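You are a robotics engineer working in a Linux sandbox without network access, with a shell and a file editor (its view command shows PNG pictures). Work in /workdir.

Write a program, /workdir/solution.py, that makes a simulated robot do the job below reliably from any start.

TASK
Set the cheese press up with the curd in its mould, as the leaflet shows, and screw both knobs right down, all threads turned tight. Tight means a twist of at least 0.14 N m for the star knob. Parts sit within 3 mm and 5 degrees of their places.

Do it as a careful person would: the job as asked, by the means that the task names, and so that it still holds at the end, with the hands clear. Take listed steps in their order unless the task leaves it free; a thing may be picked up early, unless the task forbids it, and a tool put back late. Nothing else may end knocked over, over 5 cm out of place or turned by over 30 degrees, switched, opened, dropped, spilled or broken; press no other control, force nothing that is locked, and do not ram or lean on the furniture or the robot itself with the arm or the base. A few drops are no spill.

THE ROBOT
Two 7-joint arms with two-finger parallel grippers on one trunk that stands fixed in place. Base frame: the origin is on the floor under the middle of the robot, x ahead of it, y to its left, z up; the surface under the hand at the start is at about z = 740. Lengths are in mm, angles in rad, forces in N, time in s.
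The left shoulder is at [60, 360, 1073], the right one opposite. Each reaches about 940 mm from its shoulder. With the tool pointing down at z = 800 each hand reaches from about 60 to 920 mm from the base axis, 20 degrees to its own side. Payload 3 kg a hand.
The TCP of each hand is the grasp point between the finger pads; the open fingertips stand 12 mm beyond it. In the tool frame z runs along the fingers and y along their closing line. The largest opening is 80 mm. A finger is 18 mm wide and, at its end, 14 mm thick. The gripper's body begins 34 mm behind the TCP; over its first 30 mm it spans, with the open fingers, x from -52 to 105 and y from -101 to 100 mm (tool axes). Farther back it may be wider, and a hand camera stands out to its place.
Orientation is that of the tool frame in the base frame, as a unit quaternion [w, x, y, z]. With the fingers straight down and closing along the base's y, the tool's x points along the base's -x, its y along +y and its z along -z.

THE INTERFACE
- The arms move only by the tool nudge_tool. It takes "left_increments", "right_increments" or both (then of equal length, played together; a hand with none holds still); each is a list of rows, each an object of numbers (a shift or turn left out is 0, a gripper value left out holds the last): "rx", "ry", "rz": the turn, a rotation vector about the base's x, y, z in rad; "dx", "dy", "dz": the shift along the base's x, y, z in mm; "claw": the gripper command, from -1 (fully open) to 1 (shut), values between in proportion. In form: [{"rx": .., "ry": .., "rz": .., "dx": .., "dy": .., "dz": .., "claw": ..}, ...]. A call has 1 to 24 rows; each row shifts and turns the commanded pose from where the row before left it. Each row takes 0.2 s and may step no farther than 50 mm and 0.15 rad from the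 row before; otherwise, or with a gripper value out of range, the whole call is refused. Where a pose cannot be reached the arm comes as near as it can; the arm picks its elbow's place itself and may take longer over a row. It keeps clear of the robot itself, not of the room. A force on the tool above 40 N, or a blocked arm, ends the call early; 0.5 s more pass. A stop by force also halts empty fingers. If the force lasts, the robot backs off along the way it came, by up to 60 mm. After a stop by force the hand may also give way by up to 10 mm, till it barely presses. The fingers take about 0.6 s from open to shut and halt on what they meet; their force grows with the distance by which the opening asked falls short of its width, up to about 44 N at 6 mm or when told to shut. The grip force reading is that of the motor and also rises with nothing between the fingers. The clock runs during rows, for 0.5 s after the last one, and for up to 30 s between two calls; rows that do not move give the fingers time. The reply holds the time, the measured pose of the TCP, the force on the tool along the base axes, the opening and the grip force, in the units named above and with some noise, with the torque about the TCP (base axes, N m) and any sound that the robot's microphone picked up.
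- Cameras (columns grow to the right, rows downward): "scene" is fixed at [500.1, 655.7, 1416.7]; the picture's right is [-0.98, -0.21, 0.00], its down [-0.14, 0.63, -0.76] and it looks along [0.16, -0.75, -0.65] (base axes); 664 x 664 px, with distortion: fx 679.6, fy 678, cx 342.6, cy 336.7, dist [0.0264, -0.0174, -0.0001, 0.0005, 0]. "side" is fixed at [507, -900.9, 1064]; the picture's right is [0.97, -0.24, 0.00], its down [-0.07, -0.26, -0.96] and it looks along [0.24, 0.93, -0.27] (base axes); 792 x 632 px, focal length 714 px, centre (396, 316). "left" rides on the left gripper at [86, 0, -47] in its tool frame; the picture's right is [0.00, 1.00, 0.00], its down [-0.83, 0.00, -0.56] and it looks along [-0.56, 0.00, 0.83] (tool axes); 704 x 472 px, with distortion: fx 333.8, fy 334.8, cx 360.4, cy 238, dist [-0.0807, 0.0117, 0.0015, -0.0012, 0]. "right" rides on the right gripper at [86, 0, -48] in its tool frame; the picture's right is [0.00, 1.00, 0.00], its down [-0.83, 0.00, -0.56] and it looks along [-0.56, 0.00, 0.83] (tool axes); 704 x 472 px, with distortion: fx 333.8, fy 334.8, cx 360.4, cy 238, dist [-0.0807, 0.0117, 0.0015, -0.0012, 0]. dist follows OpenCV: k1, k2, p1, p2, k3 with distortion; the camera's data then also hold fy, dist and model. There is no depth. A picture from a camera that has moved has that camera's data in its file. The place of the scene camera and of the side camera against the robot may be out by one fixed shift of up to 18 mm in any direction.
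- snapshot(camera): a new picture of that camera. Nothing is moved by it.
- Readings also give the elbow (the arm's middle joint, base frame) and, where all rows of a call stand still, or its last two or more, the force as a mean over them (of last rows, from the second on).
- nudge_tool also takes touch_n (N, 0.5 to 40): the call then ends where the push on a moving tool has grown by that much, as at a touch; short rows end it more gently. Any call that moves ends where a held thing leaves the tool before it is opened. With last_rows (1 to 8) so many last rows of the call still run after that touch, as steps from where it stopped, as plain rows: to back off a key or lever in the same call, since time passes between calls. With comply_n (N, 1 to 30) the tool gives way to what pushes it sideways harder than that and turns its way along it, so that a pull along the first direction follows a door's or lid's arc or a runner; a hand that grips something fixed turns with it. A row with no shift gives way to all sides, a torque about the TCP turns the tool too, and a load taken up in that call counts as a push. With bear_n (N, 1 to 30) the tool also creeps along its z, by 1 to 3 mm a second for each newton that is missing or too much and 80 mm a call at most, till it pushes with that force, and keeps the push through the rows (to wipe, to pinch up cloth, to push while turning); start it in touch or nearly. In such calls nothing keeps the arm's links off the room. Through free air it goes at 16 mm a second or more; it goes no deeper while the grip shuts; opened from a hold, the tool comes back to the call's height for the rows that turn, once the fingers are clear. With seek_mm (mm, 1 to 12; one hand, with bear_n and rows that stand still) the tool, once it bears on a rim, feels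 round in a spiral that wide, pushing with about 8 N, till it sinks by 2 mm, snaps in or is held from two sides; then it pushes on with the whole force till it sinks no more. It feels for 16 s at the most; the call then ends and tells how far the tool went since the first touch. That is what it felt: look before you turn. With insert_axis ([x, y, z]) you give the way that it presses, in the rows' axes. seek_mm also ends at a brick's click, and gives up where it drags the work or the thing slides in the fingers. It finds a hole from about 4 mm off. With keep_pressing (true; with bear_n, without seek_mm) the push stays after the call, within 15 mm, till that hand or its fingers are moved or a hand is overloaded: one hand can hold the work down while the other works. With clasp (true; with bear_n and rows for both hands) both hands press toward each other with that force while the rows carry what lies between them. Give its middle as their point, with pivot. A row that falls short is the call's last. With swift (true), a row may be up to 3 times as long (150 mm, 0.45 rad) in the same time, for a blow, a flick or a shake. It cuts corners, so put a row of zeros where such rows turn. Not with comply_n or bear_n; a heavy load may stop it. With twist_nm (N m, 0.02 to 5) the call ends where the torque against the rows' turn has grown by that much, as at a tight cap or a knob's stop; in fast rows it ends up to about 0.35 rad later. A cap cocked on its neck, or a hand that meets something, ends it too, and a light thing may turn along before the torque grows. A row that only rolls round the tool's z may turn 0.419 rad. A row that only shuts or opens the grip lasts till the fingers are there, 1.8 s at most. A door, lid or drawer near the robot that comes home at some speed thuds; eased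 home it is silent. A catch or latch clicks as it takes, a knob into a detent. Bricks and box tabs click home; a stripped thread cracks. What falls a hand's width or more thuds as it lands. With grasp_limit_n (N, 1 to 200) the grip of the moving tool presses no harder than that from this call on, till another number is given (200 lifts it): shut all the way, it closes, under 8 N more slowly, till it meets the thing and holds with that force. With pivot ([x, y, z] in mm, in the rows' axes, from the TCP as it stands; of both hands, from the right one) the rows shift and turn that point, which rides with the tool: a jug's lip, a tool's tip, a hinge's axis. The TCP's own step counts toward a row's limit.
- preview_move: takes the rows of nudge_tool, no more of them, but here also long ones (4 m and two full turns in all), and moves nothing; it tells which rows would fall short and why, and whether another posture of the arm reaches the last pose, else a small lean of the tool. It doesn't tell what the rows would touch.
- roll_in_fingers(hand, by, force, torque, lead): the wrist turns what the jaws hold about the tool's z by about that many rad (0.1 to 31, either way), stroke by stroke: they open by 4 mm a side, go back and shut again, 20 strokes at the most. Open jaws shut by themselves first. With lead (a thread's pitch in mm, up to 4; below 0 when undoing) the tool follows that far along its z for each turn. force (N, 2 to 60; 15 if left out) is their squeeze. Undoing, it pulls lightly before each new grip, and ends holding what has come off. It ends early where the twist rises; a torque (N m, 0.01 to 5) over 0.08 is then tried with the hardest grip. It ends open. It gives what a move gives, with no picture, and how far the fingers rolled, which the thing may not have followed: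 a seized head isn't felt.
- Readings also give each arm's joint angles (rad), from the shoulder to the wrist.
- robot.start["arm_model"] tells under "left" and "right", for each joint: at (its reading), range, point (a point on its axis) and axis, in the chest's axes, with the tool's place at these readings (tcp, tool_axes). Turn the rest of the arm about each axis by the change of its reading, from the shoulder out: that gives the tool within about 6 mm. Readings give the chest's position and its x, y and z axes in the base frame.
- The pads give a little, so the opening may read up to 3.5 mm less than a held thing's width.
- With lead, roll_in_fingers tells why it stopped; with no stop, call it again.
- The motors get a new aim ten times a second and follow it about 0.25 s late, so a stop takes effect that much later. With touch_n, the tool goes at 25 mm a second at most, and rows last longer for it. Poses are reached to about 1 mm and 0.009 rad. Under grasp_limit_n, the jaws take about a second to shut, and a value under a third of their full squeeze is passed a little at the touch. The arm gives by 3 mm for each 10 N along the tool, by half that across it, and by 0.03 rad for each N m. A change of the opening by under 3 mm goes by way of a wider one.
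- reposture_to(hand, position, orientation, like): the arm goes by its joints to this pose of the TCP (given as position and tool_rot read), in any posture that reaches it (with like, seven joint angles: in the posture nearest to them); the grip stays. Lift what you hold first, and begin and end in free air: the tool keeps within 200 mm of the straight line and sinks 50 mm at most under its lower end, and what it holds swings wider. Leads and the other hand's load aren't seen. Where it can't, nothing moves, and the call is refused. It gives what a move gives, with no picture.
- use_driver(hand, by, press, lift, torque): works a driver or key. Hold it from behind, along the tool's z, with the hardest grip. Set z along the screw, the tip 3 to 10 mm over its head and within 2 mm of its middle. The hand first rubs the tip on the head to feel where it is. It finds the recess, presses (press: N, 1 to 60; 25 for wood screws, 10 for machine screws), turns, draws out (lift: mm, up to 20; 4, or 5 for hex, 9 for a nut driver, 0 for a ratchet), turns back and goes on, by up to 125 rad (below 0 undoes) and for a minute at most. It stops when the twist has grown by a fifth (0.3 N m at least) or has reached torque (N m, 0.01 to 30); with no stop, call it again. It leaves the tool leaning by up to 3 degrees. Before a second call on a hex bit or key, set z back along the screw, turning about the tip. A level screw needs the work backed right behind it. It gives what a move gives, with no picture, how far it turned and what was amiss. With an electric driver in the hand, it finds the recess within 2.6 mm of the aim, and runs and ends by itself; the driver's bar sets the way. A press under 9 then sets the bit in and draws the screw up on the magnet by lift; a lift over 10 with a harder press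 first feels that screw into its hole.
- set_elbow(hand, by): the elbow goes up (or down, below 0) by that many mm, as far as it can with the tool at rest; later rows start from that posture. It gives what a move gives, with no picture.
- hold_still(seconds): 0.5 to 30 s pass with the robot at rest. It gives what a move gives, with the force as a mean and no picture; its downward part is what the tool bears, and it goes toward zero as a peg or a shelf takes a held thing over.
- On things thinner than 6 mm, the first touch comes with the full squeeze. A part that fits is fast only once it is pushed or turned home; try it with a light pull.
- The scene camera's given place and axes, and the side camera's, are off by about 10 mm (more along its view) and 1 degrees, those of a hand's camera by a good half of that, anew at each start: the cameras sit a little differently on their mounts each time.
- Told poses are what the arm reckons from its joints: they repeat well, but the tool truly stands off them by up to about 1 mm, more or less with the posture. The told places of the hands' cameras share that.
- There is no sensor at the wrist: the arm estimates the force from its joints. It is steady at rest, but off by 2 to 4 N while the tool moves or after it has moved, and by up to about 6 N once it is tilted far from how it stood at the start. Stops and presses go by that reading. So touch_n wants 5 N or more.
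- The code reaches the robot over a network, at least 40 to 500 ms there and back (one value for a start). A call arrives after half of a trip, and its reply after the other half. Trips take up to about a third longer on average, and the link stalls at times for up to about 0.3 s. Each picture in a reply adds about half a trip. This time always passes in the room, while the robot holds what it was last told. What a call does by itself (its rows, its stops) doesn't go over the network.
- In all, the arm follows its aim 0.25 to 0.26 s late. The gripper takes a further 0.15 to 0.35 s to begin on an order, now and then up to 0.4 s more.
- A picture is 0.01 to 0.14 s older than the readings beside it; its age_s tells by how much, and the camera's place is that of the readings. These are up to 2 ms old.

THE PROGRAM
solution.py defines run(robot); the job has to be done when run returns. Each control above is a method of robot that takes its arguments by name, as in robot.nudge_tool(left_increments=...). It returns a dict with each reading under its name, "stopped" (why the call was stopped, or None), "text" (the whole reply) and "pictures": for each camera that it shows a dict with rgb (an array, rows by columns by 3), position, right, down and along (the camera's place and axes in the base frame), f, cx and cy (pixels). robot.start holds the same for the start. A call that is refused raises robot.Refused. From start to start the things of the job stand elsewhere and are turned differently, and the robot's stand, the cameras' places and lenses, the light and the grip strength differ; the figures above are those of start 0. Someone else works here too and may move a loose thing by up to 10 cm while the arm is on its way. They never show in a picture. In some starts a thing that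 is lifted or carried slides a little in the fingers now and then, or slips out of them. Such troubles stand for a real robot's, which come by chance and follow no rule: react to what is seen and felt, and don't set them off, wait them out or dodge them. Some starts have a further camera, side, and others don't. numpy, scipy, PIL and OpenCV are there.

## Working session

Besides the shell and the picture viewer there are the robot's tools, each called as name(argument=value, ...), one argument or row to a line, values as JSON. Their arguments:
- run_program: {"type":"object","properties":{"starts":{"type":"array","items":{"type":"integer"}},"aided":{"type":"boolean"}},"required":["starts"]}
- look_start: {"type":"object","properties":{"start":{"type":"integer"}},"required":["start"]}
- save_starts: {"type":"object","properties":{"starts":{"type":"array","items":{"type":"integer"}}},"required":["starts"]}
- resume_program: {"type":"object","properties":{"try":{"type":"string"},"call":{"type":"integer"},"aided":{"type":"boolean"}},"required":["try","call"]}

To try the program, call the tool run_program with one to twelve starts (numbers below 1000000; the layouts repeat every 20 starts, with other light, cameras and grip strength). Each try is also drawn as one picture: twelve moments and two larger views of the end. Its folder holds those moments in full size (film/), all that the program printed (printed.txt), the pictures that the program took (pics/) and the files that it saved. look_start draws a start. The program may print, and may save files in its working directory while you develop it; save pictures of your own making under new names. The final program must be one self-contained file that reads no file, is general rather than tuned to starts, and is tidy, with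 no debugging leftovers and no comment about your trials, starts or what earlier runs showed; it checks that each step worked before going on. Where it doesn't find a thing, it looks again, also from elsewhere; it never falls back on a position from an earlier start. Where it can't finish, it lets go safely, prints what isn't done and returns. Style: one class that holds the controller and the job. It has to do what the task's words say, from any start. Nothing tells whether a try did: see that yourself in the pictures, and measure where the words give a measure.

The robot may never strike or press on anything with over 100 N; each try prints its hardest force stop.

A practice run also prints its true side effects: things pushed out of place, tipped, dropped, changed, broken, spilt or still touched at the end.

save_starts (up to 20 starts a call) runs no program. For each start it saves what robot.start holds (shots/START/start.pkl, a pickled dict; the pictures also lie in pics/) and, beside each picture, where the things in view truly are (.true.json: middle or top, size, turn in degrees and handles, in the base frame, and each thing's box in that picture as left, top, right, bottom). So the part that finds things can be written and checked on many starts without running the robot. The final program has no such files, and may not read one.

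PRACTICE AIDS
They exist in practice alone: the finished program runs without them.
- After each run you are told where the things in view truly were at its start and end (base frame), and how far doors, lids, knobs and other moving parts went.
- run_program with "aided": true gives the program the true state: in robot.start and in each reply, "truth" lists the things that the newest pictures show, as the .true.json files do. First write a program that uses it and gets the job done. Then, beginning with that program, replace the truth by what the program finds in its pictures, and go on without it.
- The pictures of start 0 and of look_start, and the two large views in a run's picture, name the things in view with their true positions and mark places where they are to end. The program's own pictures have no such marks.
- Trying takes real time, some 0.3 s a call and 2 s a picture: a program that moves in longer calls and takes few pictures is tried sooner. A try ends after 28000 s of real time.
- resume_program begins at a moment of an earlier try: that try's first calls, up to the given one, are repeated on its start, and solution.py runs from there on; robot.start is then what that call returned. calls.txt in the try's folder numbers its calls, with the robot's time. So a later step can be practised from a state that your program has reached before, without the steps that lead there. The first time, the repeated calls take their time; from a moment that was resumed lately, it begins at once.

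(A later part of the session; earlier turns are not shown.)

View /workdir/tmp/m1.png

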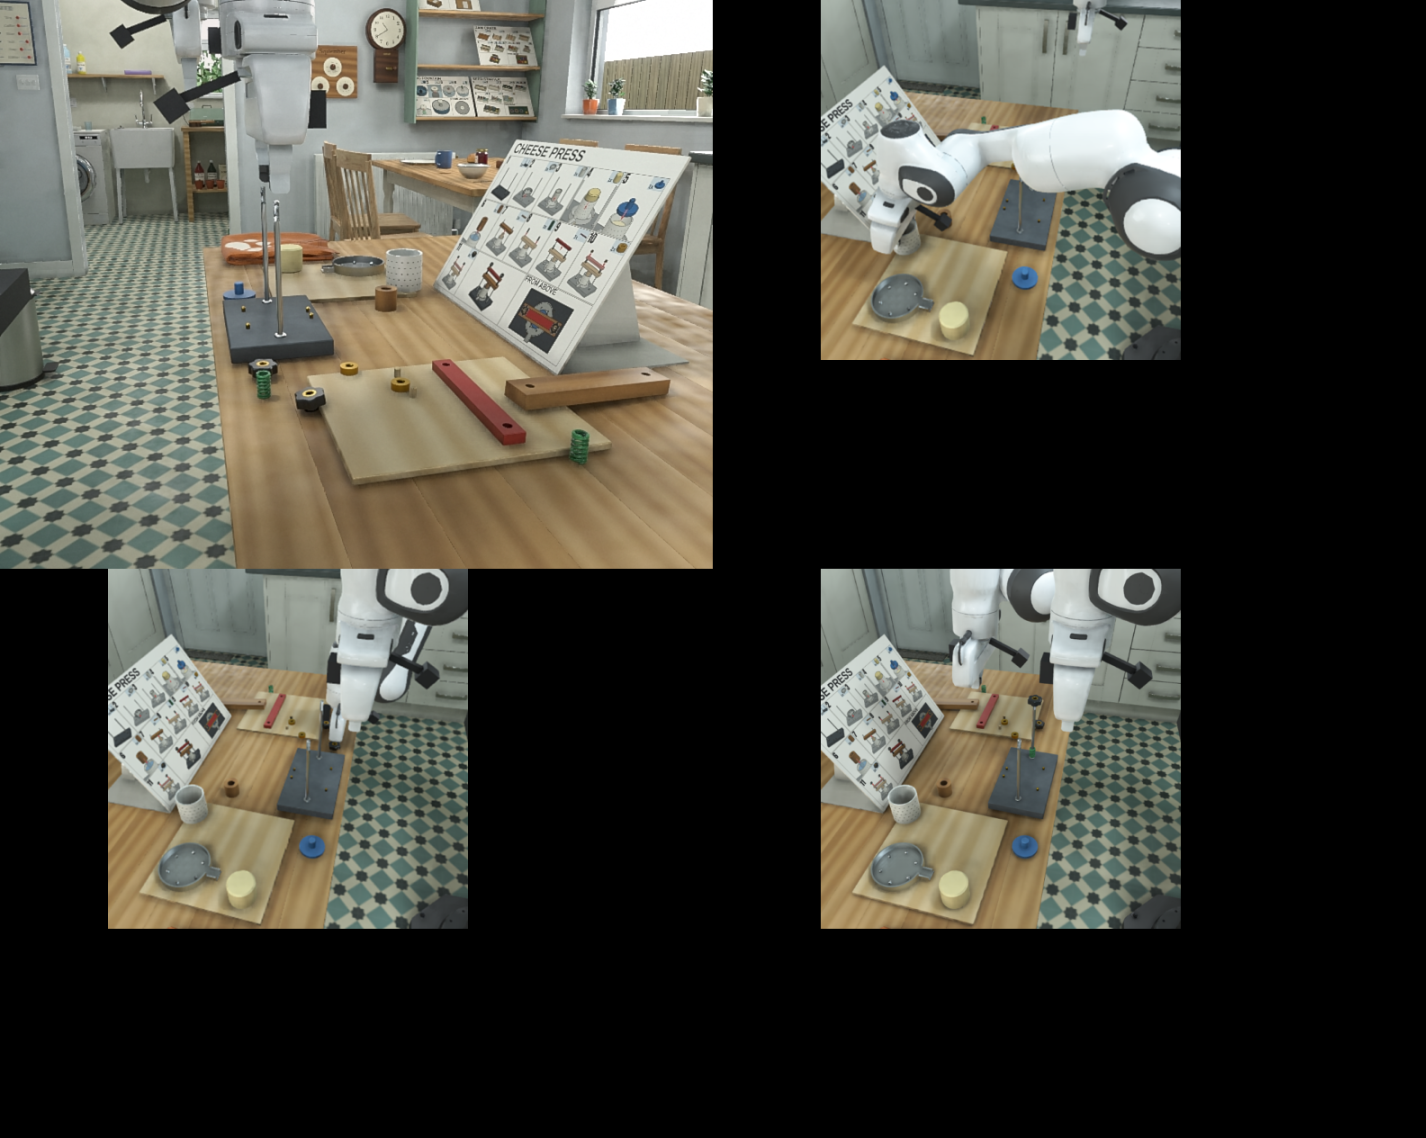

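```bash
cd /workdir && ls && wc -l src/* && cat src/a_geom.py src/b_models.py
```

```text
pics
runs
shots
solution.py
src
start0
tmp
   80 src/a_geom.py
  146 src/b_models.py
  205 src/c_vision.py
  282 src/d_detect.py
  306 src/e_plan.py
 1019 total
"""Assembles the cheese press as its leaflet shows and screws both knobs down.

Every thing is known by a small solid model. Models are fitted to the edges in the hand
cameras' pictures, both where they lie and while they are held; grips and paths are chosen
against the same models. Lengths are in mm, angles in rad, poses are 4 x 4 matrices.
"""
import itertools
import math
from types import SimpleNamespace as Record

import cv2
import numpy as np
from scipy.optimize import linprog
from scipy.spatial.transform import Rotation

# ---------------------------------------------------------------- geometry

X, Y, Z = np.eye(3)
DEG = math.pi / 180


def unit(v):
    return v / np.maximum(np.linalg.norm(v, axis=-1, keepdims=True), 1e-9)


def wrap(angle):
    return (angle + math.pi) % (2 * math.pi) - math.pi


def shift(x=0.0, y=0.0, z=0.0):
    pose = np.eye(4)
    pose[:3, 3] = x, y, z
    return pose


def turn(vector):
    pose = np.eye(4)
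    pose[:3, :3] = cv2.Rodrigues(np.array(vector, float))[0]
    return pose


def turn_between(a, b):
    """The shortest turn that takes direction a to direction b."""
    axis = np.cross(a, b)
    return turn(unit(axis) * math.atan2(np.linalg.norm(axis), np.dot(a, b)))


def turn_vector(pose):
    return Rotation.from_matrix(pose[:3, :3]).as_rotvec()


def angle_between(a, b):
    return math.atan2(np.linalg.norm(np.cross(a, b)), np.dot(a, b))


def inverse(pose):
    back = np.eye(4)
    back[:3, :3] = pose[:3, :3].T
    back[:3, 3] = -pose[:3, :3].T @ pose[:3, 3]
    return back


def carry(pose, points):
    return np.asarray(points, float) @ pose[:3, :3].T + pose[:3, 3]


def nudged(pose, change):
    """The pose shifted by change[:3] and turned about its own origin by change[3:6]."""
    moved = turn(change[3:6]) @ pose
    moved[:3, 3] = pose[:3, 3] + change[:3]
    return moved


def difference(start, end):
    """The change for which nudged(start, change) is end."""
    return np.r_[end[:3, 3] - start[:3, 3], turn_vector(end @ inverse(start))]


def heading(pose):
    return math.atan2(pose[1, 0], pose[0, 0])


# ---------------------------------------------------------------- solid models

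def circle(radius, z, x=0.0, y=0.0, gap=2.0):
    """Points and tangents along a level circle."""
    angles = np.linspace(0, 2 * math.pi, max(10, int(2 * math.pi * radius / gap)), endpoint=False)
    cos, sin = np.cos(angles), np.sin(angles)
    return np.c_[x + radius * cos, y + radius * sin, z + 0 * cos, -sin, cos, 0 * cos]


def line(a, b, gap=2.0):
    """Points and tangents along a straight edge."""
    a, b = np.array(a, float), np.array(b, float)
    count = max(2, int(np.linalg.norm(b - a) / gap))
    share = (np.arange(count)[:, None] + 0.5) / count
    return np.c_[a + share * (b - a), np.tile(unit(b - a), (count, 1))]


def rectangle(half_x, half_y, z, gap):
    corners = [(half_x, half_y, z), (-half_x, half_y, z), (-half_x, -half_y, z), (half_x, -half_y, z)]
    return np.vstack([line(corners[k - 1], corners[k], gap) for k in range(4)])


def block_edges(half_x, half_y, low, high, gap):
    posts = [line((x, y, low), (x, y, high), gap) for x in (-half_x, half_x) for y in (-half_y, half_y)]
    return np.vstack([rectangle(half_x, half_y, low, gap), rectangle(half_x, half_y, high, gap)] + posts)


def steps(low, high, gap):
    return np.linspace(low, high, max(2, math.ceil(abs(high - low) / gap) + 1))


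def box_skin(low, high, gap):
    """Points all over the faces of a box."""
    spans = [steps(a, b, gap) for a, b in zip(low, high)]
    faces = [np.meshgrid(*[span[[0, -1]] if k == axis else span for k, span in enumerate(spans)]) for axis in range(3)]
    return np.vstack([np.stack(face, -1).reshape(-1, 3) for face in faces])


def tube_skin(x, y, bore, outer, low, high, gap):
    """Points all over the ends and the outer wall of a tube."""
    rings = [(r, z) for r in steps(bore, outer, gap) for z in (low, high)] + [(outer, z) for z in steps(low, high, gap)]
    return np.vstack([circle(r, z, x, y, gap)[:, :3] for r, z in rings])


def model(edges, tubes=(), boxes=(), walls=(), **facts):
    """tubes: x, y, bore radius, outer radius, low z, high z. boxes: low corner, high corner.
    walls: x, y, radius, low z, high z of the round walls whose outline shows against the ground."""
    skin = [tube_skin(*tube, 1.5) for tube in tubes] + [box_skin(*box, 1.8) for box in boxes]
    return Record(edges=np.vstack(edges), tubes=np.array(tubes, float).reshape(-1, 6), walls=list(walls),
                  boxes=np.array(boxes, float).reshape(-1, 2, 3), skin=np.vstack(skin or [np.zeros((0, 3))]), **facts)


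def star(radius, z):
    angles = np.linspace(0, 2 * math.pi, 60, endpoint=False)
    reach = radius + 1.45 * np.cos(6 * angles)
    points = np.c_[reach * np.cos(angles), reach * np.sin(angles), z + 0 * angles]
    return np.c_[points, unit(np.roll(points, -1, 0) - np.roll(points, 1, 0))]


def six_around(radius):
    return [(radius * math.cos(k * math.pi / 3), radius * math.sin(k * math.pi / 3)) for k in range(6)]


def beside_spout(edges):
    return edges[(edges[:, 1] > 0) | (np.abs(edges[:, 0]) > 12)]


def bar_model(half_x, half_y, height):
    return model([block_edges(half_x, half_y, 0, height, 4.0)]
                 + [circle(4.9, z, x, gap=1.3) for x in RODS for z in (0, height)],
                 boxes=[((-half_x, -half_y, 0), (half_x, half_y, height))], height=height, radius=100.0)


def board_model(half_x, half_y, pegs=()):
    """The pegs are too faint to tell which way round a board lies, so they count at both sides."""
    return model([rectangle(half_x, half_y, 7.7, 8.0)], [(k * x, k * y, 0, 3.6, 8, 20) for x, y in pegs for k in (-1, 1)],
                 [((-half_x, -half_y, 0), (half_x, half_y, 7.7))], height=8.0, radius=175.0)


RODS, ROD_TOP, DECK = (-80.0, 80.0), 205.5, 22.5
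BASE_PINS = [(-15, -55), (15, -55), (-39.7, 39.7), (39.7, 39.7)]

# Each origin is the middle of the underside. The tray's spout and the base's close pins lie along -y.
SHAPES = {
    "base": model(
        [rectangle(109.8, 67.2, 22.2, 6.0)] + [circle(2.9, DECK, x, y) for x, y in BASE_PINS]
        + [circle(r, z, x) for x in RODS for r, z in ((3.0, 205.3), (3.9, 179.7), (7.8, 25.2))],
        [(x, 0, 0, r, DECK, z) for x in RODS for r, z in ((3.9, 203.8), (3.0, 205.3), (7.8, 25.2))]
        + [(x, y, 0, 2.9, DECK, 30.5) for x, y in BASE_PINS], [((-109.8, -67.2, 0), (109.8, 67.2, 22.2))],
        [(x, 0, 3.9, low, high) for x in RODS for low, high in ((30, 179), (181, 203))],
        height=DECK, radius=130.0),
    "tray": model(
        [beside_spout(circle(r, z, gap=gap)) for r, z, gap in ((52, 17.1, 3), (48.9, 17.1, 3), (52, 0, 6), (48.9, 3, 8))]
        + [line((x, -53, 10), (x, -72, 10)) for x in (-11, -8, 8, 11)] + [line((-10.5, -74, 3), (10.5, -74, 3))]
        + [circle(2.7, 3, x, y)[::2] for x, y in six_around(35.5)],
        [(0, 0, 48.9, 52, 0, 17.1), (0, 0, 0, 52, 0, 3)] + [(x, y, 0, 2.7, 0, 9.5) for x, y in six_around(35.5)],
        [((-11, -74, 0), (11, -50, 3)), ((-11, -72, 0), (-8, -50, 10)), ((8, -72, 0), (11, -50, 10))],
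        [(0, 0, 52, 0, 17)], height=17.1, radius=75.0),
    "mould": model([circle(r, z) for r in (32, 29.3) for z in (0, 64)], [(0, 0, 29.3, 32, 0, 64)],
                   walls=[(0, 0, 32, 0, 64)], height=64.0, radius=32.0),
    "curd": model([circle(24, 48), circle(27.1, 45), circle(27.1, 1.2)],
                  [(0, 0, 0, 27.1, 0, 45), (0, 0, 0, 24, 0, 48)], walls=[(0, 0, 27.1, 2, 45)], height=48.0, radius=27.0),
    "follower": model([circle(28, 7.4), circle(28, 1), circle(6.7, 27.6), circle(7.9, 26), circle(7.9, 7.4)],
                      [(0, 0, 0, 28, 0.9, 7.4), (0, 0, 0, 7.9, 0, 26), (0, 0, 0, 6.7, 0, 27.6)],
                      walls=[(0, 0, 28, 1, 7.4), (0, 0, 7.9, 8, 26)], height=27.6, radius=28.0),
    "pusher": model([circle(r, z, gap=1.5) for r, z in ((17.8, 35), (8.5, 34.3), (17.8, 0), (8.5, 0.7))],
                    [(0, 0, 8.5, 17.8, 0.7, 34.3), (0, 0, 9.3, 17.8, 0, 35)], walls=[(0, 0, 17.8, 0, 35)],
                    height=35.0, radius=18.0),
    "oak bar": bar_model(97.7, 20.0, 17.7),
    "spring": model([circle(r, z, gap=1.3) for r, z in ((7.8, 28), (4.8, 28), (7.8, 2), (4.8, 2))],
                    [(0, 0, 4.8, 7.8, 2, 28)], walls=[(0, 0, 7.8, 2, 28)], height=30.0, radius=8.0),
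    "red bar": bar_model(95.9, 11.9, 11.7),
    "collar": model([circle(r, z, gap=1.0) for r, low in ((11, 0), (5.5, 0), (4.5, 1.1)) for z in (low, 9 - low)],
                    [(0, 0, 4.5, 11, 1.1, 7.9), (0, 0, 5.5, 11, 0, 9)], walls=[(0, 0, 11, 0, 9)],
                    height=9.0, radius=11.0),
    "knob": model([star(15, 18.8), star(16.5, 17.2), star(16.5, 7.2)]
                  + [circle(r, z, gap=1.3) for r, z in ((7.55, 18.8), (4.25, 18), (8.7, 0))],
                  [(0, 0, 5.2, 15, 7.2, 18.4), (0, 0, 4.25, 8.7, 0, 18)]
                  + [(x, y, 0, 5, 7.2, 17.2) for x, y in six_around(12.9)],
                  walls=[(0, 0, 8.7, 0, 7)], height=18.8, radius=18.0),
    "square board": board_model(124.8, 124.8),
    "peg board": board_model(114.9, 129.8, [(-80, -30), (-25, -30)]),
    "leaflet": model([line((0, -218, 0), (0, 218, 0), 8.0)] + [line((0, y, 0), (200, y, 0), 8.0) for y in (-218, 218)],
                     boxes=[((0, -218, -3), (320, 218, 0))], height=0.0, radius=220.0),
}


def pad_marks(opening):
    """The edges of the dark finger pads, in the tool's frame."""
    marks = [((8.75, 9.2, -4.5), (8.75, 9.2, 7.5)), ((7.75, 8.26, -5.66), (-7.75, 8.26, -5.66)),
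             ((-8.75, 1, -5.66), (-8.75, 7.5, -5.66)), ((6.34, 1, 11.24), (6.34, 8.5, 11.24)),
             ((-8.75, -0.13, -4.5), (-8.75, -0.13, 0))]
    return model([line(*[(x, side * (opening / 2 + y), z) for x, y, z in mark], gap=1.0)
                  for side in (-1, 1) for mark in marks])


def fingers(opening):
    """The two fingers as boxes in the tool's frame."""
    boxes = []
    for side, (half, inner, outer, back, front) in itertools.product((-1, 1), (
            (8.8, 0, 14, -5.7, 9.5), (6.8, 0, 14, 9.5, 12.2), (9.5, 8, 21, -14, -5.7), (10.5, 13, 27, -34, -14))):
        near, far = sorted((side * (opening / 2 + inner), side * (opening / 2 + outer)))
        boxes.append(((-half, near, back), (half, far, front)))
    return Record(tubes=np.zeros((0, 6)), boxes=np.array(boxes))
```

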